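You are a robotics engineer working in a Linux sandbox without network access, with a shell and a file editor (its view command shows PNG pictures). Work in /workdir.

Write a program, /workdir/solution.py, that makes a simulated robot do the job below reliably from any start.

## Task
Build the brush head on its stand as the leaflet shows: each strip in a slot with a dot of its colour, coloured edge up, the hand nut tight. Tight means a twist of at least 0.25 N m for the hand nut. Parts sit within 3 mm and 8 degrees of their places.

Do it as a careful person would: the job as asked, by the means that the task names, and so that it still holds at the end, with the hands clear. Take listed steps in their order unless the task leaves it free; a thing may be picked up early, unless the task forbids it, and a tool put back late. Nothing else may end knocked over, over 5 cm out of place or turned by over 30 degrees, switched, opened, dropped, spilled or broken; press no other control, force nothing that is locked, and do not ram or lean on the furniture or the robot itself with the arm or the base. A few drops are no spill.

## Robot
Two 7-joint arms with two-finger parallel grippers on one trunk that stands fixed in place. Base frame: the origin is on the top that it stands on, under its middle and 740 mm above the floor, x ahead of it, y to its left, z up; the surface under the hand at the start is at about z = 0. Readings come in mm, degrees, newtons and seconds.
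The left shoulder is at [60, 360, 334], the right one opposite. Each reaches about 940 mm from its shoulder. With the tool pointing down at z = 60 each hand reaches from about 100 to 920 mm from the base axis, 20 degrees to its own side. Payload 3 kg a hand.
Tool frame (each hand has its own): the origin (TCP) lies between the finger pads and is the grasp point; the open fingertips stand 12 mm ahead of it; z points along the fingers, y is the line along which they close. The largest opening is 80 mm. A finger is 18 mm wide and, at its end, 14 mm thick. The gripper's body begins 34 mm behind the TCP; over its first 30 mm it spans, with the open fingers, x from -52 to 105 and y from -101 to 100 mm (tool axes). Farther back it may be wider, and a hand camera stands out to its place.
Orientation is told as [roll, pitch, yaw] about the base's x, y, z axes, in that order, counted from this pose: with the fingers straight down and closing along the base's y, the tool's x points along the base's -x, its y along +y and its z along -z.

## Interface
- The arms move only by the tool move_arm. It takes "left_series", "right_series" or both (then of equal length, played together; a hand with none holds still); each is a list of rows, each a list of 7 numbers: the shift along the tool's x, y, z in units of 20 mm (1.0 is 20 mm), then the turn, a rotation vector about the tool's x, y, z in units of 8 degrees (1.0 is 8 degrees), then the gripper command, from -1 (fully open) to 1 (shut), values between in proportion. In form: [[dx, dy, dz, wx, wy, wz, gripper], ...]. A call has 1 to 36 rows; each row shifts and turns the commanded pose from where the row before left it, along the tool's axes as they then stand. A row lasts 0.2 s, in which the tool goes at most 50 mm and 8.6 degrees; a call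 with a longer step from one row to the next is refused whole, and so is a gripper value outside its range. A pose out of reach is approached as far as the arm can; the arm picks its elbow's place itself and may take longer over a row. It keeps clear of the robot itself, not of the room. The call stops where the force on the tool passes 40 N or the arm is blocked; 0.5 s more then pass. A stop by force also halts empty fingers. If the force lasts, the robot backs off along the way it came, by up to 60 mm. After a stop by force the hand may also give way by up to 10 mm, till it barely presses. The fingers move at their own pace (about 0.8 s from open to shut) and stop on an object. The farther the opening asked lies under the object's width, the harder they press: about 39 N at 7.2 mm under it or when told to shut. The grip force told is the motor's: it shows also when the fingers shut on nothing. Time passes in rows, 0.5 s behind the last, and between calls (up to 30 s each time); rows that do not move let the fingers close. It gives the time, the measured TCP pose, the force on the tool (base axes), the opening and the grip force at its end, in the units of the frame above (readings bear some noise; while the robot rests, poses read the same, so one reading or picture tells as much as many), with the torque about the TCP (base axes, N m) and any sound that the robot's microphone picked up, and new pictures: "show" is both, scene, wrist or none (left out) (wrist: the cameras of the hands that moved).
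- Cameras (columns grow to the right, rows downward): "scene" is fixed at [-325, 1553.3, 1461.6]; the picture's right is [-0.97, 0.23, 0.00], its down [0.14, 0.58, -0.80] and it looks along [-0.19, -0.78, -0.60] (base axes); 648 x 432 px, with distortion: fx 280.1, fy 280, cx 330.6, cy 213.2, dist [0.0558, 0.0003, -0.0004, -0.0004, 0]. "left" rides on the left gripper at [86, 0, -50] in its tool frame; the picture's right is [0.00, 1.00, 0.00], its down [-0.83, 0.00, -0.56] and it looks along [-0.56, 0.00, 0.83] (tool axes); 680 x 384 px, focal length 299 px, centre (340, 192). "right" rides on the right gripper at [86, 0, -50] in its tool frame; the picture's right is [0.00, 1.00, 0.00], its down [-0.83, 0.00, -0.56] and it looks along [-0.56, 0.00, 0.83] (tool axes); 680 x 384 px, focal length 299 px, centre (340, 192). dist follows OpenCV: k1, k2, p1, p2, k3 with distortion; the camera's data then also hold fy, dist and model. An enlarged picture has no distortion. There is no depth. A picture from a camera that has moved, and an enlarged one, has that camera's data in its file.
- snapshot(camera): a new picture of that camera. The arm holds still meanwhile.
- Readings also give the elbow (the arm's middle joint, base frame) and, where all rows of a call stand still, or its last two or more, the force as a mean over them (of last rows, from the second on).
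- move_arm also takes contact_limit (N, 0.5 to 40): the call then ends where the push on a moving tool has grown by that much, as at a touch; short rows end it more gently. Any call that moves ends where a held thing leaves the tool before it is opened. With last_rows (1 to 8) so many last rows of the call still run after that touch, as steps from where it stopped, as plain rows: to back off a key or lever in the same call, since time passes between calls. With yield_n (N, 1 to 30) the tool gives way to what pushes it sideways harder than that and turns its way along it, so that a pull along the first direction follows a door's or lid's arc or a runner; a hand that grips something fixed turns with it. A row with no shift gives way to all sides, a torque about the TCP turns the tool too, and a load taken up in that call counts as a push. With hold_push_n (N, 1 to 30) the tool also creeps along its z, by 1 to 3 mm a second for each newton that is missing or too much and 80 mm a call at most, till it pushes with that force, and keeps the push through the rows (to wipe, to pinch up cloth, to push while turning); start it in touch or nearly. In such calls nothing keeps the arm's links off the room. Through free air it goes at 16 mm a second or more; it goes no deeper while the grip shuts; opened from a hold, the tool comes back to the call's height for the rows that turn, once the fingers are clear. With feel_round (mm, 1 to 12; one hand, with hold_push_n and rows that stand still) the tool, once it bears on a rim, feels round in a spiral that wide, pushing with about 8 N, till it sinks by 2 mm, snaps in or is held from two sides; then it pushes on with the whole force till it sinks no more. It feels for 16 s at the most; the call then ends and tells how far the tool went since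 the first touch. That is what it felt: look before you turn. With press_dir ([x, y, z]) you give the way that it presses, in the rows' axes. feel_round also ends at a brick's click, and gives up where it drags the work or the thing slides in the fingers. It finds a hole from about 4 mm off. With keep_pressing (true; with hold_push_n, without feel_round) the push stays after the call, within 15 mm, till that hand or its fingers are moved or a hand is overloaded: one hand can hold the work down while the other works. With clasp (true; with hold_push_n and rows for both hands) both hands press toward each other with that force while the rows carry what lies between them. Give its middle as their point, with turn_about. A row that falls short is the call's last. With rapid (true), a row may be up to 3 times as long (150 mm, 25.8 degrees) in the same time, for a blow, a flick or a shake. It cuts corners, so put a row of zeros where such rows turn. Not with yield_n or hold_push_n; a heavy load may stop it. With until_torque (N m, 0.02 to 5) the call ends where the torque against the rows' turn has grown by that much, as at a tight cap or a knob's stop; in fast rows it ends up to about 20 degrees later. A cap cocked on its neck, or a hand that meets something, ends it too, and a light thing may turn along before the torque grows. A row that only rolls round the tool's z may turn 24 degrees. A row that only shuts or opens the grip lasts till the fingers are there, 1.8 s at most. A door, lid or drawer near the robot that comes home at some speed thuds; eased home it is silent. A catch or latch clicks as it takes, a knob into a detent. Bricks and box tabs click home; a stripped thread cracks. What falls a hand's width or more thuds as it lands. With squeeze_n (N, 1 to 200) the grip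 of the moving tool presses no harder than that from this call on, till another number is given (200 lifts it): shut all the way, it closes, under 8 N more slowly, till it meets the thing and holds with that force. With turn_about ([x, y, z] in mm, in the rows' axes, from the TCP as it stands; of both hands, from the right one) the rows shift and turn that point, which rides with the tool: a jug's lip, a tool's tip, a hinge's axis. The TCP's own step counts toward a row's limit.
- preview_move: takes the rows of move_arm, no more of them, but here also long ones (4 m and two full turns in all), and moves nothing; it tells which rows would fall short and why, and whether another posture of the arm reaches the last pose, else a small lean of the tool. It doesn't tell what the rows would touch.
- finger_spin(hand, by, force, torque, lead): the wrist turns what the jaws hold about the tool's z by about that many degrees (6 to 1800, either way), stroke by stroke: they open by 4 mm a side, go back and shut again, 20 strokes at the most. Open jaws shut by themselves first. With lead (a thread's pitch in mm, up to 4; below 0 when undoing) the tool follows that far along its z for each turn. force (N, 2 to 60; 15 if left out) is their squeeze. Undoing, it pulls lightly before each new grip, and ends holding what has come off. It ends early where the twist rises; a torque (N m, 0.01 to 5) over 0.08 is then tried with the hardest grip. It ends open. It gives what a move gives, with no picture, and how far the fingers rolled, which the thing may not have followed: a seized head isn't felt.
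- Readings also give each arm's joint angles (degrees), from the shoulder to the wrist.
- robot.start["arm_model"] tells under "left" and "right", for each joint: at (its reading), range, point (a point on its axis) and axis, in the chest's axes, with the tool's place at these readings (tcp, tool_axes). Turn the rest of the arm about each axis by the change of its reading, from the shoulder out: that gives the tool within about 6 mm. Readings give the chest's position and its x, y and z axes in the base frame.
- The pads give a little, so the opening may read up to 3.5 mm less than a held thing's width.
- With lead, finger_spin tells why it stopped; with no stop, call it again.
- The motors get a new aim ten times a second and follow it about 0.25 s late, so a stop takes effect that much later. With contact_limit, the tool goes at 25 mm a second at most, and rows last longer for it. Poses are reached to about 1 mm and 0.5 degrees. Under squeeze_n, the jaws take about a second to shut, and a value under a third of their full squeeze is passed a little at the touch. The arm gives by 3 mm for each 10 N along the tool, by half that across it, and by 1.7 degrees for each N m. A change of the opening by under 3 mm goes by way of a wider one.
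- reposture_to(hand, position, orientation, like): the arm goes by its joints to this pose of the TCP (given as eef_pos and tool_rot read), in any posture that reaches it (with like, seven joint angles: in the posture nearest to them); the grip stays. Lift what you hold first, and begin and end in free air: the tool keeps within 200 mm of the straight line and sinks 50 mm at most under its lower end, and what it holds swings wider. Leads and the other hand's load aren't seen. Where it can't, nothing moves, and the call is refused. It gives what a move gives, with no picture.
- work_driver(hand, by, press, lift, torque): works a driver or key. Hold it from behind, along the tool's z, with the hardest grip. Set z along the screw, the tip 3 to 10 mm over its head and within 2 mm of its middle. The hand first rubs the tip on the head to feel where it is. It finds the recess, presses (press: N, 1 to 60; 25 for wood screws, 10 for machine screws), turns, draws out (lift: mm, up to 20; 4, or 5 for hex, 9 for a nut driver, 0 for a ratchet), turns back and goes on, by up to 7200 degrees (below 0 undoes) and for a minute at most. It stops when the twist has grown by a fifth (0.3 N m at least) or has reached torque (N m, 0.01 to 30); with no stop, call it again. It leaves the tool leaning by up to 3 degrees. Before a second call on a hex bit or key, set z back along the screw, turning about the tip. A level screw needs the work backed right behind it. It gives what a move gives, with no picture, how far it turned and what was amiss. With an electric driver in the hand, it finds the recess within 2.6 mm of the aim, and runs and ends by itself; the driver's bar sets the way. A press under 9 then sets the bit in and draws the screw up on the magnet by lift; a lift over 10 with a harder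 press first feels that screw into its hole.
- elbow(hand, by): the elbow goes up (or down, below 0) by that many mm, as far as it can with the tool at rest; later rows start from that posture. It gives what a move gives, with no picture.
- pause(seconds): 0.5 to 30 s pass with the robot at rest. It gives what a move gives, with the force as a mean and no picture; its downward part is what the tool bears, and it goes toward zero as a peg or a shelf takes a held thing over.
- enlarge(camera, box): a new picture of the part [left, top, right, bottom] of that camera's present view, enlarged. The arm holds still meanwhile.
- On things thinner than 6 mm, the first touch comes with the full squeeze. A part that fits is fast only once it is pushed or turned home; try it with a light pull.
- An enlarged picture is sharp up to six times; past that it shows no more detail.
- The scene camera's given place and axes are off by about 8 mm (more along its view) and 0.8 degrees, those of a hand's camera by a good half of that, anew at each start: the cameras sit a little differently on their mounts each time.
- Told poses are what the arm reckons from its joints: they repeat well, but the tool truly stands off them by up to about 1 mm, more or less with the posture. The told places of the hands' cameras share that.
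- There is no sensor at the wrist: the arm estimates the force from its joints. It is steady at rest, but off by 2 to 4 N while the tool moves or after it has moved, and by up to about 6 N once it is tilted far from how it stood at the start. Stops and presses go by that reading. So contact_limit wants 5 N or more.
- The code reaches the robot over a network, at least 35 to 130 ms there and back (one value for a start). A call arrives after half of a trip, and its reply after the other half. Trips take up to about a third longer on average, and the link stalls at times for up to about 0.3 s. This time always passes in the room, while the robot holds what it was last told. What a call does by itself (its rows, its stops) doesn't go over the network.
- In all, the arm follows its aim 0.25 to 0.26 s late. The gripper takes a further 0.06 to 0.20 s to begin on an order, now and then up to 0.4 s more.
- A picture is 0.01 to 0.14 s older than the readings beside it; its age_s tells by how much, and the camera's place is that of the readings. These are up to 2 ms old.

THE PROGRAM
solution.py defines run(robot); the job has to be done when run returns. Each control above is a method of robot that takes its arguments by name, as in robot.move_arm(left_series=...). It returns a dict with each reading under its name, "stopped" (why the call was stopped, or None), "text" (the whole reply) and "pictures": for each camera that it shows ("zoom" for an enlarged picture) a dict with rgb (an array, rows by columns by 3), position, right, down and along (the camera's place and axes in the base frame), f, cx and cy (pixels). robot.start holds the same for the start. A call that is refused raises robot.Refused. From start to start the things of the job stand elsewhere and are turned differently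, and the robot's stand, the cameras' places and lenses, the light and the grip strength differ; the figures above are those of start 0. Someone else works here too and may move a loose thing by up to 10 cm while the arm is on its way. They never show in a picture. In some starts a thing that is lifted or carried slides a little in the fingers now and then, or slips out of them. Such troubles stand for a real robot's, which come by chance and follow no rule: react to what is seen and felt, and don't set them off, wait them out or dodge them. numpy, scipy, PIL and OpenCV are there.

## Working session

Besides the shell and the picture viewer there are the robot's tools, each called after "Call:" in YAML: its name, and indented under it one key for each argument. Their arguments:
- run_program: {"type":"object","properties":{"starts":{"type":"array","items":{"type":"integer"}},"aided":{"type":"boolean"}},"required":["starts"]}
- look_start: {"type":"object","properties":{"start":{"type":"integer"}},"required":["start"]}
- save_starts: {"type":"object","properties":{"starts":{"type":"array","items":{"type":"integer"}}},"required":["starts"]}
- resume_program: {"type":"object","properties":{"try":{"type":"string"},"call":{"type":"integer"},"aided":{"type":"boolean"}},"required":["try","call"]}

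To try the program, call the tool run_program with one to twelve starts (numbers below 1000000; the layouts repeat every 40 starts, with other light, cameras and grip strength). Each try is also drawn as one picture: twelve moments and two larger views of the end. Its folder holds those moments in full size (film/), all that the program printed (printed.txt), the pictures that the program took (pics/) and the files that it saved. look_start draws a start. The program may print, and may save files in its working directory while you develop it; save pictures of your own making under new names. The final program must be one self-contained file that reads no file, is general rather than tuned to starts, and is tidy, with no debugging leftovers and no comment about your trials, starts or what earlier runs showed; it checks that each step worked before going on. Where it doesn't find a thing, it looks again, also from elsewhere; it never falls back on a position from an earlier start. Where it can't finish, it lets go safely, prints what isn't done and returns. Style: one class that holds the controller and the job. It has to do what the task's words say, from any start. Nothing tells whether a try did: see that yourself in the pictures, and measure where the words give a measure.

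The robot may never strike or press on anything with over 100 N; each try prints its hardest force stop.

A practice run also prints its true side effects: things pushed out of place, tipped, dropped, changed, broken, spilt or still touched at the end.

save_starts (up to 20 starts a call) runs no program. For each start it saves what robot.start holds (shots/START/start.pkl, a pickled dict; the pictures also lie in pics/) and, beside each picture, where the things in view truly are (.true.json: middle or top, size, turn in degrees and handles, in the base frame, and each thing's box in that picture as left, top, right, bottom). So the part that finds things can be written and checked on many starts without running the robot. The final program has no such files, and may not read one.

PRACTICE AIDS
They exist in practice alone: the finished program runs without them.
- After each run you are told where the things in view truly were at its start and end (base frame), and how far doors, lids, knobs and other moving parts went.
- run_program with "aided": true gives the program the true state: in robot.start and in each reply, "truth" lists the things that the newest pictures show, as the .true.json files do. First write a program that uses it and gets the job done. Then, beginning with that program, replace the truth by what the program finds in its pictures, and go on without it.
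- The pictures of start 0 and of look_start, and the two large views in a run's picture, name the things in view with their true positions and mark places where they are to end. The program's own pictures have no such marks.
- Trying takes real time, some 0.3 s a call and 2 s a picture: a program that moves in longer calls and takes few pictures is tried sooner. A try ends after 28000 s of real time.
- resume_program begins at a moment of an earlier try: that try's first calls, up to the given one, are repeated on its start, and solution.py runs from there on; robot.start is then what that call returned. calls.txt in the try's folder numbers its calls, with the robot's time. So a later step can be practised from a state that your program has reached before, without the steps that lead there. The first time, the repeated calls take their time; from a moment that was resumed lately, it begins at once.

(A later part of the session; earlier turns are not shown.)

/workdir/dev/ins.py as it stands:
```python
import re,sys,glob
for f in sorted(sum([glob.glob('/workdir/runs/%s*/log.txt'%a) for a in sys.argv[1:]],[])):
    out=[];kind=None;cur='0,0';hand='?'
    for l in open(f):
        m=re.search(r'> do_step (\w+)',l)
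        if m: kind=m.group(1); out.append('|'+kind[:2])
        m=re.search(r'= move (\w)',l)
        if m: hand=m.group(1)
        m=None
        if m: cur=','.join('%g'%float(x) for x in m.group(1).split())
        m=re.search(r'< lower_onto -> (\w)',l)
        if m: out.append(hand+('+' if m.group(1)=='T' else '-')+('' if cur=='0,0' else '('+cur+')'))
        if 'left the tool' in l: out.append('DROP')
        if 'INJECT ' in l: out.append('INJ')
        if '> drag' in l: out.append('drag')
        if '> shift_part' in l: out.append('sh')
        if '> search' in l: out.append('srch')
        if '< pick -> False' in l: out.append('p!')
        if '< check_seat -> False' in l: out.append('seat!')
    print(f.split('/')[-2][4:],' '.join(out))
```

Call:
run_program:
  starts: [35,18,39,23,1,38,6,7,8,10,11,15]
  aided: true

```text
start 35: the program ran to its end; ended at 1929 s after 1124 calls; force stops 2, the hardest at 40 N; side effects: none; picture: runs/022_start35/film.png
truly, at the start (base frame, mm): slotted hub middle [400.0, 402.0, 33.0], turned -27.0 degrees; spacer ring middle [171.0, 340.0, 8.0], turned 83.0 degrees; end flange middle [130.0, 191.0, 4.0], turned -102.0 degrees; spacer ring middle [159.0, 72.0, 8.0], turned 124.0 degrees; end flange middle [358.0, -182.0, 16.0], turned -156.0 degrees; red brush strip middle [318.0, 255.0, 37.0], turned -90.0 degrees; blue brush strip middle [318.0, -65.0, 37.0], turned -90.0 degrees; red brush strip middle [362.0, 255.0, 37.0], turned -90.0 degrees; blue brush strip middle [362.0, -65.0, 37.0], turned -90.0 degrees; red brush strip middle [406.0, 255.0, 37.0], turned -90.0 degrees; blue brush strip middle [406.0, -65.0, 37.0], turned -90.0 degrees; red brush strip middle [450.0, 255.0, 37.0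], turned -90.0 degrees; blue brush strip middle [450.0, -65.0, 37.0], turned -90.0 degrees; thick washer middle [250.0, 140.0, 22.0], turned -90.0 degrees; hand nut middle [250.0, 288.0, 20.0], turned -20.0 degrees; leaflet middle [588.0, 112.0, 133.0], turned -89.0 degrees
truly, at the end (base frame, mm): slotted hub middle [351.0, 88.0, 91.0], turned -7.0 degrees; spacer ring middle [151.0, 342.0, 15.0], turned -10.0 degrees; end flange middle [351.0, 88.0, 62.0], turned 18.0 degrees; spacer ring middle [350.0, 88.0, 50.0], turned -118.0 degrees; end flange middle [338.0, -144.0, 16.0], turned 118.0 degrees; red brush strip middle [197.0, 204.0, 16.0], turned -8.0 degrees; blue brush strip middle [292.0, -70.0, 37.0], turned -93.0 degrees; red brush strip middle [305.0, 93.0, 90.0], turned 173.0 degrees; blue brush strip middle [321.0, -79.0, 32.0], turned -93.0 degrees; red brush strip middle [424.0, 272.0, 29.0], turned 177.0 degrees; blue brush strip middle [384.0, -74.0, 37.0], turned -93.0 degrees; red brush strip middle [344.0, 42.0, 90.0], turned -100.0 degrees; blue brush strip middle [428.0, -76.0, 37.0], turned -93.0 degrees; thick washer middle [238.0, 138.0, 22.0], turned -92.0 degrees; hand nut middle [245.0, 286.0, 20.0], turned -23.0 degrees
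Stopped: could not mount the red strip. Not done: red strip, red strip, blue strip, blue strip, blue strip, blue strip, end flange, spacer ring, washer, hand nut
t=1929 calls=1124 shots=252 cpu=520

start 18: the program ran to its end; ended at 1942 s after 1229 calls; force stops 23, the hardest at 40 N; side effects: none; picture: runs/022_start18/film.png
truly, at the start (base frame, mm): slotted hub middle [273.0, 366.0, 31.0], turned 21.0 degrees; spacer ring middle [163.0, 273.0, 8.0], turned -9.0 degrees; end flange middle [102.0, -7.0, 4.0], turned 165.0 degrees; spacer ring middle [173.0, -124.0, 8.0], turned 10.0 degrees; end flange middle [264.0, -206.0, 16.0], turned 32.0 degrees; red brush strip middle [318.0, 205.0, 37.0], turned -90.0 degrees; blue brush strip middle [318.0, -115.0, 37.0], turned -90.0 degrees; red brush strip middle [362.0, 205.0, 37.0], turned -90.0 degrees; blue brush strip middle [362.0, -115.0, 37.0], turned -90.0 degrees; red brush strip middle [406.0, 205.0, 37.0], turned -90.0 degrees; blue brush strip middle [406.0, -115.0, 37.0], turned -90.0 degrees; red brush strip middle [450.0, 205.0, 37.0], turned -90.0 degrees; blue brush strip middle [450.0, -115.0, 37.0], turned -90.0 degrees; thick washer middle [250.0, 90.0, 22.0], turned -90.0 degrees; hand nut middle [195.0, 63.0, 10.0], turned 69.0 degrees; cup hinge middle [470.0, -295.0, 31.0], turned -90.0 degrees
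truly, at the end (base frame, mm): slotted hub middle [365.0, 45.0, 91.0], turned -88.0 degrees; spacer ring middle [365.0, 46.0, 132.0], turned -106.0 degrees; end flange middle [365.0, 45.0, 120.0], turned 54.0 degrees; end flange middle [365.0, 45.0, 62.0], turned -118.0 degrees; red brush strip middle [319.0, 43.0, 90.0], turned -178.0 degrees; blue brush strip middle [331.0, 77.0, 90.0], turned 137.0 degrees; red brush strip middle [367.0, -1.0, 90.0], turned -88.0 degrees; blue brush strip middle [334.0, 11.0, 90.0], turned -133.0 degrees; red brush strip middle [411.0, 47.0, 90.0], turned 2.0 degrees; blue brush strip middle [396.0, 79.0, 90.0], turned 47.0 degrees; red brush strip middle [363.0, 91.0, 90.0], turned 92.0 degrees; blue brush strip middle [399.0, 14.0, 90.0], turned -43.0 degrees; thick washer middle [366.0, 45.0, 142.0], turned -1.0 degrees; hand nut middle [215.0, 68.0, 31.0], turned 92.0 degrees
Stopped: could not mount the hand nut. Not done: hand nut
t=1942 calls=1229 shots=229 cpu=508

start 39: the program ran to its end; ended at 1668 s after 1018 calls; force stops 2, the hardest at 40 N; side effects: none; picture: runs/022_start39/film.png
truly, at the start (base frame, mm): slotted hub middle [424.0, 749.0, 37.0], turned -135.0 degrees; spacer ring middle [238.0, 746.0, 20.0], turned 139.0 degrees; end flange middle [124.0, 675.0, 4.0], turned 93.0 degrees; end flange middle [151.0, 474.0, 4.0], turned 107.0 degrees; red brush strip middle [318.0, 655.0, 37.0], turned -90.0 degrees; blue brush strip middle [318.0, 335.0, 37.0], turned -90.0 degrees; red brush strip middle [362.0, 655.0, 37.0], turned -90.0 degrees; blue brush strip middle [362.0, 335.0, 37.0], turned -90.0 degrees; red brush strip middle [406.0, 655.0, 37.0], turned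 -90.0 degrees; blue brush strip middle [406.0, 335.0, 37.0], turned -90.0 degrees; red brush strip middle [450.0, 655.0, 37.0], turned -90.0 degrees; blue brush strip middle [450.0, 335.0, 37.0], turned -90.0 degrees; thick washer middle [250.0, 540.0, 22.0], turned -90.0 degrees; hand nut middle [395.0, 234.0, 20.0], turned 20.0 degrees; cup hinge middle [470.0, 155.0, 31.0], turned -90.0 degrees; corner peg middle [490.0, -143.0, 21.0], turned -90.0 degrees
truly, at the end (base frame, mm): slotted hub middle [365.0, 495.0, 91.0], turned -92.0 degrees; end flange middle [365.0, 496.0, 120.0], turned 149.0 degrees; spacer ring middle [365.0, 495.0, 131.0], turned 20.0 degrees; red brush strip middle [367.0, 541.0, 90.0], turned 88.0 degrees; blue brush strip middle [333.0, 529.0, 90.0], turned 133.0 degrees; red brush strip middle [411.0, 493.0, 90.0], turned -2.0 degrees; blue brush strip middle [399.0, 526.0, 90.0], turned 43.0 degrees; red brush strip middle [318.0, 497.0, 90.0], turned 178.0 degrees; blue brush strip middle [396.0, 461.0, 90.0], turned -47.0 degrees; red brush strip middle [363.0, 449.0, 90.0], turned -92.0 degrees; blue brush strip middle [330.0, 464.0, 90.0], turned -137.0 degrees; thick washer middle [365.0, 495.0, 141.0], turned 174.0 degrees; hand nut middle [365.0, 495.0, 151.0], turned 48.0 degrees
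The brush head is built and its nut is tight.
t=1668 calls=1018 shots=206 cpu=263

start 23: the program ran to its end; ended at 3757 s after 2659 calls; force stops 1, the hardest at 42 N; side effects: none; picture: runs/022_start23/film.png
truly, at the start (base frame, mm): slotted hub middle [193.0, 673.0, 33.0], turned 158.0 degrees; spacer ring middle [193.0, 299.0, 8.0], turned 54.0 degrees; end flange middle [387.0, 666.0, 16.0], turned 23.0 degrees; spacer ring middle [279.0, 556.0, 20.0], turned 103.0 degrees; end flange middle [164.0, 461.0, 4.0], turned -83.0 degrees; red brush strip middle [318.0, 555.0, 37.0], turned -90.0 degrees; blue brush strip middle [318.0, 235.0, 37.0], turned -90.0 degrees; red brush strip middle [362.0, 555.0, 37.0], turned -90.0 degrees; blue brush strip middle [362.0, 235.0, 37.0], turned -90.0 degrees; red brush strip middle [406.0, 555.0, 37.0], turned -90.0 degrees; blue brush strip middle [406.0, 235.0, 37.0], turned -90.0 degrees; red brush strip middle [450.0, 555.0, 37.0], turned -90.0 degrees; blue brush strip middle [450.0, 235.0, 37.0], turned -90.0 degrees; thick washer middle [250.0, 440.0, 22.0], turned -90.0 degrees; hand nut middle [170.0, 543.0, 8.0], turned -40.0 degrees; cup hinge middle [470.0, 55.0, 31.0], turned -90.0 degrees
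truly, at the end (base frame, mm): slotted hub middle [365.0, 381.0, 91.0], turned 87.0 degrees; spacer ring middle [365.0, 381.0, 132.0], turned 64.0 degrees; end flange middle [365.0, 382.0, 120.0], turned -44.0 degrees; red brush strip middle [319.0, 384.0, 90.0], turned 177.0 degrees; blue brush strip middle [334.0, 416.0, 90.0], turned 132.0 degrees; red brush strip middle [368.0, 428.0, 90.0], turned 87.0 degrees; blue brush strip middle [331.0, 350.0, 90.0], turned -138.0 degrees; red brush strip middle [412.0, 379.0, 90.0], turned -3.0 degrees; blue brush strip middle [400.0, 412.0, 90.0], turned 42.0 degrees; hand nut middle [117.0, 595.0, 8.0], turned -40.0 degrees
Stopped: found no washer. Not done: washer, hand nut
t=3757 calls=2659 shots=737 cpu=910

start 1: the program ran to its end; ended at 1854 s after 1202 calls; force stops 0; side effects: none; picture: runs/022_start1/film.png
truly, at the start (base frame, mm): slotted hub middle [249.0, 58.0, 37.0], turned -84.0 degrees; spacer ring middle [461.0, 29.0, 20.0], turned 79.0 degrees; blue brush strip middle [318.0, -65.0, 37.0], turned -90.0 degrees; red brush strip middle [362.0, 255.0, 37.0], turned -90.0 degrees; blue brush strip middle [362.0, -65.0, 37.0], turned -90.0 degrees; red brush strip middle [406.0, 255.0, 37.0], turned -90.0 degrees; blue brush strip middle [406.0, -65.0, 37.0], turned -90.0 degrees; red brush strip middle [450.0, 255.0, 37.0], turned -90.0 degrees; blue brush strip middle [450.0, -65.0, 37.0], turned -90.0 degrees; hand nut middle [169.0, -103.0, 8.0], turned 161.0 degrees; leaflet middle [599.0, 153.0, 133.0], turned -90.0 degrees; cup hinge middle [470.0, -245.0, 31.0], turned -90.0 degrees; cup hinge middle [470.0, -325.0, 31.0], turned -90.0 degrees; door rail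 middle [315.0, -252.0, 9.0], turned 0.0 degrees; door rail middle [315.0, -328.0, 9.0], turned 0.0 degrees; dressing stand middle [365.0, 95.0, 85.0], turned -90.0 degrees
truly, at the end (base frame, mm): slotted hub middle [365.0, 95.0, 91.0], turned 0.0 degrees; spacer ring middle [365.0, 95.0, 132.0], turned -47.0 degrees; end flange middle [365.0, 95.0, 62.0], turned -130.0 degrees; spacer ring middle [364.0, 95.0, 50.0], turned 110.0 degrees; end flange middle [365.0, 95.0, 120.0], turned 15.0 degrees; red brush strip middle [411.0, 95.0, 90.0], turned 0.0 degrees; blue brush strip middle [398.0, 62.0, 90.0], turned -45.0 degrees; red brush strip middle [319.0, 95.0, 90.0], turned -180.0 degrees; blue brush strip middle [332.0, 62.0, 90.0], turned -135.0 degrees; blue brush strip middle [333.0, 127.0, 90.0], turned 135.0 degrees; red brush strip middle [365.0, 48.0, 90.0], turned -90.0 degrees; thick washer middle [365.0, 95.0, 142.0], turned 73.0 degrees; hand nut middle [5.0, -256.0, 19.0], turned 61.0 degrees
truly, parts that move: sander head turns from 0 (shut) to 70 (open) degrees: -0 at the start, -0 to -0 on the way, -0 at the end; forearm link turns from 0 (shut) to 90 (open) degrees: -0 at the start, -0 to -0 on the way, -0 at the end
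Stopped: found no hand nut. Not done: hand nut
t=1854 calls=1202 shots=244 cpu=423

start 38: the program ran to its end; ended at 1450 s after 953 calls; force stops 4, the hardest at 40 N; side effects: none; picture: runs/022_start38/film.png
truly, at the start (base frame, mm): slotted hub middle [381.0, 353.0, 37.0], turned -113.0 degrees; spacer ring middle [236.0, 61.0, 20.0], turned 15.0 degrees; end flange middle [190.0, 370.0, 11.0], turned 51.0 degrees; spacer ring middle [217.0, -75.0, 20.0], turned 176.0 degrees; end flange middle [292.0, -183.0, 16.0], turned 0.0 degrees; red brush strip middle [318.0, 255.0, 37.0], turned -90.0 degrees; blue brush strip middle [318.0, -65.0, 37.0], turned -90.0 degrees; red brush strip middle [362.0, 255.0, 37.0], turned -90.0 degrees; blue brush strip middle [362.0, -65.0, 37.0], turned -90.0 degrees; red brush strip middle [406.0, 255.0, 37.0], turned -90.0 degrees; blue brush strip middle [406.0, -65.0, 37.0], turned -90.0 degrees; red brush strip middle [450.0, 255.0, 37.0], turned -90.0 degrees; blue brush strip middle [450.0, -65.0, 37.0], turned -90.0 degrees; thick washer middle [250.0, 140.0, 22.0], turned -90.0 degrees; hand nut middle [166.0, 115.0, 8.0], turned -31.0 degrees; leaflet middle [613.0, 95.0, 133.0], turned -89.0 degrees
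truly, at the end (base frame, mm): slotted hub middle [365.0, 95.0, 91.0], turned 179.0 degrees; end flange middle [253.0, 215.0, 16.0], turned -58.0 degrees; spacer ring middle [217.0, -74.0, 20.0], turned 176.0 degrees; end flange middle [365.0, 95.0, 62.0], turned 117.0 degrees; red brush strip middle [319.0, 96.0, 90.0], turned 179.0 degrees; blue brush strip middle [318.0, -65.0, 37.0], turned -90.0 degrees; red brush strip middle [411.0, 95.0, 90.0], turned -1.0 degrees; blue brush strip middle [362.0, -65.0, 37.0], turned -90.0 degrees; red brush strip middle [365.0, 49.0, 90.0], turned -91.0 degrees; blue brush strip middle [406.0, -65.0, 37.0], turned -90.0 degrees; red brush strip middle [385.0, 340.0, 17.0], turned 119.0 degrees; blue brush strip middle [450.0, -65.0, 37.0], turned -90.0 degrees; thick washer middle [250.0, 140.0, 22.0], turned -90.0 degrees; hand nut middle [166.0, 115.0, 8.0], turned -31.0 degrees
Stopped: could not mount the red strip. Not done: red strip, blue strip, blue strip, blue strip, blue strip, end flange, spacer ring, washer, hand nut
t=1450 calls=953 shots=182 cpu=364

start 6: the program ran to its end; ended at 1913 s after 1051 calls; force stops 4, the hardest at 40 N; side effects: none; picture: runs/022_start6/film.png
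truly, at the start (base frame, mm): slotted hub middle [349.0, 414.0, 31.0], turned 125.0 degrees; end flange middle [112.0, 196.0, 4.0], turned 147.0 degrees; spacer ring middle [478.0, 52.0, 16.0], turned -118.0 degrees; end flange middle [454.0, -157.0, 16.0], turned 119.0 degrees; red brush strip middle [318.0, 255.0, 37.0], turned -90.0 degrees; blue brush strip middle [318.0, -65.0, 37.0], turned -90.0 degrees; red brush strip middle [362.0, 255.0, 37.0], turned -90.0 degrees; blue brush strip middle [362.0, -65.0, 37.0], turned -90.0 degrees; red brush strip middle [406.0, 255.0, 37.0], turned -90.0 degrees; blue brush strip middle [406.0, -65.0, 37.0], turned -90.0 degrees; red brush strip middle [450.0, 255.0, 37.0], turned -90.0 degrees; blue brush strip middle [450.0, -65.0, 37.0], turned -90.0 degrees; leaflet middle [610.0, 95.0, 133.0], turned -90.0 degrees; cup hinge middle [470.0, -325.0, 31.0], turned -90.0 degrees
truly, at the end (base frame, mm): slotted hub middle [365.0, 95.0, 91.0], turned -2.0 degrees; end flange middle [364.0, 94.0, 62.0], turned -66.0 degrees; spacer ring middle [365.0, 95.0, 131.0], turned 129.0 degrees; end flange middle [364.0, 96.0, 120.0], turned 28.0 degrees; red brush strip middle [319.0, 97.0, 90.0], turned 178.0 degrees; blue brush strip middle [331.0, 64.0, 90.0], turned -137.0 degrees; red brush strip middle [363.0, 49.0, 90.0], turned -92.0 degrees; blue brush strip middle [399.0, 126.0, 90.0], turned 43.0 degrees; red brush strip middle [367.0, 141.0, 90.0], turned 88.0 degrees; blue brush strip middle [334.0, 129.0, 90.0], turned 133.0 degrees; red brush strip middle [411.0, 94.0, 90.0], turned -2.0 degrees; blue brush strip middle [396.0, 61.0, 90.0], turned -47.0 degrees; thick washer middle [365.0, 95.0, 141.0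], turned 79.0 degrees; hand nut middle [365.0, 95.0, 151.0], turned 146.0 degrees
truly, parts that move: sander head turns from 0 (shut) to 70 (open) degrees: -0 at the start, -0 to -0 on the way, -0 at the end
The brush head is built and its nut is tight.
t=1913 calls=1051 shots=183 cpu=402

start 7: the program ran to its end; ended at 1546 s after 1052 calls; force stops 0; side effects: none; picture: runs/022_start7/film.png
truly, at the start (base frame, mm): slotted hub middle [335.0, 412.0, 31.0], turned -35.0 degrees; end flange middle [232.0, 71.0, 16.0], turned 36.0 degrees; end flange middle [311.0, -137.0, 16.0], turned -88.0 degrees; red brush strip middle [318.0, 255.0, 37.0], turned -90.0 degrees; blue brush strip middle [318.0, -65.0, 37.0], turned -90.0 degrees; red brush strip middle [362.0, 255.0, 37.0], turned -90.0 degrees; blue brush strip middle [362.0, -65.0, 37.0], turned -90.0 degrees; red brush strip middle [406.0, 255.0, 37.0], turned -90.0 degrees; blue brush strip middle [406.0, -65.0, 37.0], turned -90.0 degrees; red brush strip middle [450.0, 255.0, 37.0], turned -90.0 degrees; leaflet middle [606.0, 61.0, 133.0], turned -91.0 degrees; dressing stand middle [365.0, 95.0, 85.0], turned -90.0 degrees; brush head kit board middle [340.0, 95.0, 12.0], turned -90.0 degrees; cup hinge middle [470.0, -245.0, 31.0], turned -90.0 degrees
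truly, at the end (base frame, mm): slotted hub middle [365.0, 95.0, 91.0], turned -92.0 degrees; spacer ring middle [366.0, 95.0, 131.0], turned 129.0 degrees; end flange middle [366.0, 95.0, 62.0], turned 154.0 degrees; end flange middle [364.0, 95.0, 120.0], turned -2.0 degrees; red brush strip middle [319.0, 97.0, 90.0], turned 178.0 degrees; blue brush strip middle [331.0, 64.0, 90.0], turned -137.0 degrees; red brush strip middle [367.0, 141.0, 90.0], turned 88.0 degrees; blue brush strip middle [334.0, 129.0, 90.0], turned 133.0 degrees; red brush strip middle [364.0, 49.0, 90.0], turned -92.0 degrees; blue brush strip middle [396.0, 61.0, 90.0], turned -47.0 degrees; red brush strip middle [411.0, 93.0, 90.0], turned -2.0 degrees; blue brush strip middle [399.0, 127.0, 90.0], turned 43.0 degrees; thick washer middle [365.0, 95.0, 141.0], turned -27.0 degrees; hand nut middle [365.0, 95.0, 151.0], turned -137.0 degrees
The brush head is built and its nut is tight.
t=1546 calls=1052 shots=197 cpu=154

start 8: the program ran to its end; ended at 1454 s after 810 calls; force stops 1, the hardest at 40 N; side effects: none; picture: runs/022_start8/film.png
truly, at the start (base frame, mm): slotted hub middle [262.0, 416.0, 25.0], turned -28.0 degrees; end flange middle [211.0, 313.0, 16.0], turned -117.0 degrees; red brush strip middle [318.0, 255.0, 37.0], turned -90.0 degrees; blue brush strip middle [318.0, -65.0, 37.0], turned -90.0 degrees; blue brush strip middle [362.0, -65.0, 37.0], turned -90.0 degrees; blue brush strip middle [406.0, -65.0, 37.0], turned -90.0 degrees; red brush strip middle [450.0, 255.0, 37.0], turned -90.0 degrees; hand nut middle [212.0, -186.0, 20.0], turned 126.0 degrees; leaflet middle [610.0, 163.0, 133.0], turned -88.0 degrees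; cup hinge middle [470.0, -325.0, 31.0], turned -90.0 degrees; dressing stand middle [365.0, 95.0, 85.0], turned -90.0 degrees; brush head kit board middle [340.0, 95.0, 12.0], turned -90.0 degrees
truly, at the end (base frame, mm): slotted hub middle [364.0, 95.0, 91.0], turned 91.0 degrees; spacer ring middle [225.0, -37.0, 20.0], turned 131.0 degrees; end flange middle [364.0, 95.0, 62.0], turned -52.0 degrees; red brush strip middle [382.0, 314.0, 23.0], turned -79.0 degrees; blue brush strip middle [316.0, -68.0, 37.0], turned -90.0 degrees; red brush strip middle [318.0, 94.0, 90.0], turned -179.0 degrees; blue brush strip middle [361.0, -67.0, 37.0], turned -90.0 degrees; red brush strip middle [365.0, 48.0, 90.0], turned -89.0 degrees; blue brush strip middle [404.0, -66.0, 37.0], turned -90.0 degrees; red brush strip middle [363.0, 141.0, 90.0], turned 91.0 degrees; blue brush strip middle [448.0, -66.0, 37.0], turned -90.0 degrees; thick washer middle [247.0, 133.0, 22.0], turned -89.0 degrees; hand nut middle [209.0, -186.0, 20.0], turned 126.0 degrees
Stopped: could not mount the red strip. Not done: red strip, blue strip, blue strip, blue strip, blue strip, end flange, spacer ring, washer, hand nut
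t=1454 calls=810 shots=180 cpu=468

start 10: the program ran to its end; ended at 1916 s after 1213 calls; force stops 3, the hardest at 42 N; side effects: none; picture: runs/022_start10/film.png
truly, at the start (base frame, mm): slotted hub middle [155.0, 32.0, 25.0], turned -84.0 degrees; spacer ring middle [154.0, 149.0, 8.0], turned 40.0 degrees; end flange middle [445.0, 288.0, 16.0], turned 52.0 degrees; spacer ring middle [185.0, 245.0, 8.0], turned -80.0 degrees; end flange middle [129.0, -105.0, 4.0], turned 87.0 degrees; red brush strip middle [318.0, 205.0, 37.0], turned -90.0 degrees; blue brush strip middle [318.0, -115.0, 37.0], turned -90.0 degrees; red brush strip middle [362.0, 205.0, 37.0], turned -90.0 degrees; blue brush strip middle [362.0, -115.0, 37.0], turned -90.0 degrees; red brush strip middle [406.0, 205.0, 37.0], turned -90.0 degrees; blue brush strip middle [406.0, -115.0, 37.0], turned -90.0 degrees; red brush strip middle [450.0, 205.0, 37.0], turned -90.0 degrees; blue brush strip middle [450.0, -115.0, 37.0], turned -90.0 degrees; thick washer middle [250.0, 90.0, 22.0], turned -90.0 degrees; hand nut middle [275.0, -195.0, 20.0], turned 18.0 degrees; cup hinge middle [470.0, -295.0, 31.0], turned -90.0 degrees
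truly, at the end (base frame, mm): slotted hub middle [365.0, 41.0, 91.0], turned -94.0 degrees; spacer ring middle [154.0, 149.0, 8.0], turned 40.0 degrees; end flange middle [445.0, 283.0, 16.0], turned 52.0 degrees; spacer ring middle [364.0, 42.0, 50.0], turned -6.0 degrees; end flange middle [364.0, 42.0, 62.0], turned -140.0 degrees; red brush strip middle [319.0, 44.0, 90.0], turned 176.0 degrees; blue brush strip middle [252.0, 165.0, 37.0], turned 60.0 degrees; red brush strip middle [411.0, 38.0, 90.0], turned -4.0 degrees; blue brush strip middle [330.0, 11.0, 90.0], turned -138.0 degrees; red brush strip middle [362.0, -5.0, 90.0], turned -94.0 degrees; blue brush strip middle [334.0, 76.0, 90.0], turned 131.0 degrees; red brush strip middle [367.0, 88.0, 90.0], turned 86.0 degrees; blue brush strip middle [399.0, 72.0, 90.0], turned 41.0 degrees; thick washer middle [250.0, 87.0, 22.0], turned -90.0 degrees; hand nut middle [275.0, -198.0, 20.0], turned 18.0 degrees
Stopped: could not mount the blue strip. Not done: blue strip, end flange, spacer ring, washer, hand nut
t=1916 calls=1213 shots=277 cpu=541

start 11: the program ran to its end; ended at 570 s after 256 calls; force stops 0; side effects: none; picture: runs/022_start11/film.png
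truly, at the start (base frame, mm): slotted hub middle [368.0, 473.0, 37.0], turned -56.0 degrees; end flange middle [263.0, 427.0, 16.0], turned 152.0 degrees; spacer ring middle [189.0, -11.0, 8.0], turned 111.0 degrees; end flange middle [224.0, 176.0, 16.0], turned -23.0 degrees; red brush strip middle [318.0, 355.0, 37.0], turned -90.0 degrees; blue brush strip middle [318.0, 35.0, 37.0], turned -90.0 degrees; red brush strip middle [362.0, 355.0, 37.0], turned -90.0 degrees; blue brush strip middle [362.0, 35.0, 37.0], turned -90.0 degrees; red brush strip middle [406.0, 355.0, 37.0], turned -90.0 degrees; blue brush strip middle [406.0, 35.0, 37.0], turned -90.0 degrees; red brush strip middle [450.0, 355.0, 37.0], turned -90.0 degrees; blue brush strip middle [450.0, 35.0, 37.0], turned -90.0 degrees; thick washer middle [250.0, 240.0, 22.0], turned -90.0 degrees; hand nut middle [371.0, -35.0, 20.0], turned -100.0 degrees; leaflet middle [603.0, 236.0, 133.0], turned -87.0 degrees; cup hinge middle [470.0, -145.0, 31.0], turned -90.0 degrees
truly, at the end (base frame, mm): slotted hub middle [368.0, 473.0, 37.0], turned -56.0 degrees; spacer ring middle [158.0, 422.0, 8.0], turned -62.0 degrees; end flange middle [263.0, 427.0, 16.0], turned 152.0 degrees; spacer ring middle [189.0, -11.0, 8.0], turned 111.0 degrees; end flange middle [224.0, 176.0, 16.0], turned -23.0 degrees; red brush strip middle [318.0, 355.0, 37.0], turned -90.0 degrees; blue brush strip middle [318.0, 35.0, 37.0], turned -90.0 degrees; red brush strip middle [362.0, 355.0, 37.0], turned -90.0 degrees; blue brush strip middle [362.0, 35.0, 37.0], turned -90.0 degrees; red brush strip middle [406.0, 355.0, 37.0], turned -90.0 degrees; blue brush strip middle [406.0, 35.0, 37.0], turned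 -90.0 degrees; red brush strip middle [450.0, 355.0, 37.0], turned -90.0 degrees; blue brush strip middle [450.0, 35.0, 37.0], turned -90.0 degrees; thick washer middle [250.0, 240.0, 22.0], turned -90.0 degrees; hand nut middle [371.0, -35.0, 20.0], turned -100.0 degrees
Stopped: could not mount the spacer ring. Not done: spacer ring, end flange, hub, red strip, red strip, red strip, red strip, blue strip, blue strip, blue strip, blue strip, end flange, spacer ring, washer, hand nut
t=570 calls=256 shots=67 cpu=342

start 15: the program ran to its end; ended at 1616 s after 1026 calls; force stops 0; side effects: none; picture: runs/022_start15/film.png
truly, at the start (base frame, mm): slotted hub middle [375.0, 406.0, 32.0], turned 144.0 degrees; spacer ring middle [244.0, 250.0, 20.0], turned -170.0 degrees; end flange middle [116.0, 101.0, 4.0], turned 155.0 degrees; spacer ring middle [279.0, -169.0, 20.0], turned -19.0 degrees; end flange middle [254.0, 52.0, 16.0], turned -106.0 degrees; red brush strip middle [318.0, 255.0, 37.0], turned -90.0 degrees; blue brush strip middle [318.0, -65.0, 37.0], turned -90.0 degrees; red brush strip middle [362.0, 255.0, 37.0], turned -90.0 degrees; blue brush strip middle [362.0, -65.0, 37.0], turned -90.0 degrees; red brush strip middle [406.0, 255.0, 37.0], turned -90.0 degrees; blue brush strip middle [406.0, -65.0, 37.0], turned -90.0 degrees; red brush strip middle [450.0, 255.0, 37.0], turned -90.0 degrees; blue brush strip middle [450.0, -65.0, 37.0], turned -90.0 degrees; thick washer middle [250.0, 140.0, 22.0], turned -90.0 degrees; hand nut middle [170.0, -129.0, 8.0], turned -31.0 degrees; leaflet middle [608.0, 136.0, 133.0], turned -88.0 degrees
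truly, at the end (base frame, mm): slotted hub middle [365.0, 95.0, 91.0], turned 88.0 degrees; spacer ring middle [366.0, 95.0, 131.0], turned 66.0 degrees; end flange middle [365.0, 95.0, 120.0], turned -6.0 degrees; spacer ring middle [365.0, 95.0, 50.0], turned -66.0 degrees; end flange middle [364.0, 94.0, 62.0], turned -104.0 degrees; red brush strip middle [319.0, 97.0, 90.0], turned 178.0 degrees; blue brush strip middle [331.0, 63.0, 90.0], turned -137.0 degrees; red brush strip middle [411.0, 94.0, 90.0], turned -2.0 degrees; blue brush strip middle [333.0, 129.0, 90.0], turned 133.0 degrees; red brush strip middle [363.0, 49.0, 90.0], turned -92.0 degrees; blue brush strip middle [397.0, 62.0, 90.0], turned -47.0 degrees; red brush strip middle [366.0, 141.0, 90.0], turned 88.0 degrees; blue brush strip middle [398.0, 127.0, 90.0], turned 43.0 degrees; thick washer middle [365.0, 95.0, 141.0], turned -1.0 degrees; hand nut middle [365.0, 95.0, 151.0], turned 43.0 degrees
The brush head is built and its nut is tight.
t=1616 calls=1026 shots=191 cpu=255
```

```bash
cd /workdir && ls && wc -l src/* && python3 dev/ins.py 022
```

```text
dev
pics
runs
shots
solution.py
src
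start0
tab.py
tab2.py
   115 src/10_head.py
   413 src/20_motion.py
    71 src/30_camera.py
   206 src/40_fit.py
   386 src/50_find.py
   427 src/60_grasp.py
   273 src/70_job.py
  1891 total
start1 |ri r+ |fl l+ |hu r+ |re INJ srch r+ |re INJ srch l+ |re sh srch sh l+ |re sh p! srch sh l- l- l+ |bl INJ srch l+ |bl l+ |bl l+ |bl sh drag sh drag srch sh drag srch sh sh sh sh p! sh drag srch sh drag srch sh srch l+ |fl r+ |ri DROP p! srch INJ srch r+ |wa r+ |nu INJ srch srch
start10 |ri r+ |fl INJ srch l+ |hu r+ |re r+ |re INJ srch l+ |re r+ |re sh p! sh INJ srch r+ |bl INJ srch sh drag srch l+ |bl p! l- l+ |bl l+ |bl sh p! sh drag srch sh p! srch sh p! srch sh p! srch sh p! srch p! srch sh p! srch sh p! sh p! srch sh p! sh p! srch sh p! srch sh p! srch sh srch sh p! sh p! srch sh drag sh p! sh srch sh drag sh p! srch sh drag srch sh
start11 |ri sh srch sh srch sh srch sh srch sh srch sh srch sh srch sh srch sh srch sh srch sh srch sh srch sh srch sh srch sh srch sh srch sh srch sh srch sh srch sh srch sh srch sh srch sh srch sh
start15 |ri INJ srch l+ |fl r+ |hu DROP p! srch INJ srch sh l+ |re r+ |re p! INJ srch l+ |re r+ |re sh srch sh p! sh p! srch sh p! sh p! sh p! sh INJ srch l+ |bl l+ |bl l+ |bl INJ srch l- l+ |bl sh p! sh sh p! srch sh srch sh l+ |fl r+ |ri r+ |wa r+ |nu l+
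start18 |ri sh l+ |fl l+ |hu INJ srch r+ |re r+ |re INJ srch l+ |re INJ srch r+ |re sh drag srch sh p! srch sh INJ srch sh p! srch sh srch sh drag srch sh drag srch sh drag srch sh drag srch sh l+ |bl p! l+ |bl l+ |bl l+ |bl l+ |fl l+ |ri r+ |wa r+ |nu INJ srch sh drag sh drag sh drag sh drag sh drag sh drag sh drag sh drag sh drag sh drag sh drag sh drag sh drag sh drag sh drag sh drag sh drag sh drag sh drag sh drag sh drag sh drag sh drag
start23 sh sh p! |ri r+ |fl sh DROP srch l+ |hu l- l+ |re l+ |re INJ srch l+ |re l+ |re INJ srch sh p! srch sh p! sh drag sh drag sh p! sh p! srch sh sh l- l+ |bl INJ srch r+ |bl l- l- l+ |bl l+ |bl sh srch sh p! srch sh srch sh p! sh p! sh p! srch sh srch sh p! sh p! sh p! srch sh p! sh p! srch sh p! sh p! srch sh p! srch sh srch sh sh sh sh sh sh l+ |fl l+ |ri INJ srch l+ |wa DROP srch DROP srch sh drag srch srch
start35 |ri sh DROP p! srch r+ |fl INJ srch r+ |hu l- l- l- l+ |re INJ srch r+ |re INJ srch sh sh p! sh drag srch sh p! sh p! sh sh l+ |re sh p! sh p! srch sh drag srch sh p! sh drag srch sh drag srch sh p! srch sh srch sh p! sh drag srch sh p! srch sh p! srch sh p! sh drag srch sh p! srch sh p! srch sh drag srch sh drag srch sh drag srch sh drag srch sh drag srch sh drag srch sh drag srch sh p!
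start38 |ri INJ srch r+ |fl sh INJ srch DROP p! srch l+ |hu p! srch r+ |re r- r+ |re INJ srch l+ |re INJ srch sh p! srch sh p! sh p! sh DROP srch sh p! sh p! sh p! sh l+ |re sh p! sh p! sh DROP srch sh drag srch sh p! srch sh p! srch sh p! srch sh p! srch sh p! sh p! srch sh p! p! srch sh p! sh p! srch sh p! srch sh p! srch sh sh p! sh drag srch sh drag srch sh p! sh p! srch sh drag srch sh drag
start39 srch |ri l+ |fl sh INJ srch l+ |hu l+ |re l+ |re INJ srch l+ |re l+ |re sh p! sh drag srch sh p! sh drag srch sh p! p! p! p! sh p! srch sh srch sh l+ |bl INJ srch l+ |bl l+ |bl INJ srch l+ |bl sh l+ |fl l+ |ri INJ srch l+ |wa l+ |nu l+
start6 |ri sh l+ |fl INJ srch r+ |hu INJ srch r+ |re r+ |re l+ |re r+ |re l+ |bl l+ |bl INJ srch l+ |bl INJ srch sh l+ |bl sh DROP srch sh drag sh drag srch sh drag sh p! sh sh p! sh p! sh drag srch sh drag srch sh drag srch sh sh p! sh drag srch sh p! sh drag srch sh p! sh drag srch sh p! sh drag srch sh p! sh INJ srch r+ |fl r+ |ri l+ |wa r+ |nu r+
start7 |ri r+ |fl r+ |hu DROP srch r+ |re INJ srch r+ |re r+ |re INJ srch l+ |re l+ |bl l+ |bl l+ |bl INJ srch sh l+ |bl sh p! sh srch sh r+ |fl INJ srch l+ |ri r+ |wa INJ srch sh DROP p! srch sh DROP srch r+ |nu l+
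start8 |ri sh r+ |fl r+ |hu r+ |re INJ srch r+ |re l+ |re r+ |re sh drag srch sh srch sh p! srch sh p! srch sh p! sh p! sh p! srch sh p! sh p! srch sh p! sh p! srch sh p! sh sh INJ srch sh p! sh srch sh p! srch sh p! srch sh p! sh p! srch sh drag srch sh p! srch sh drag
```

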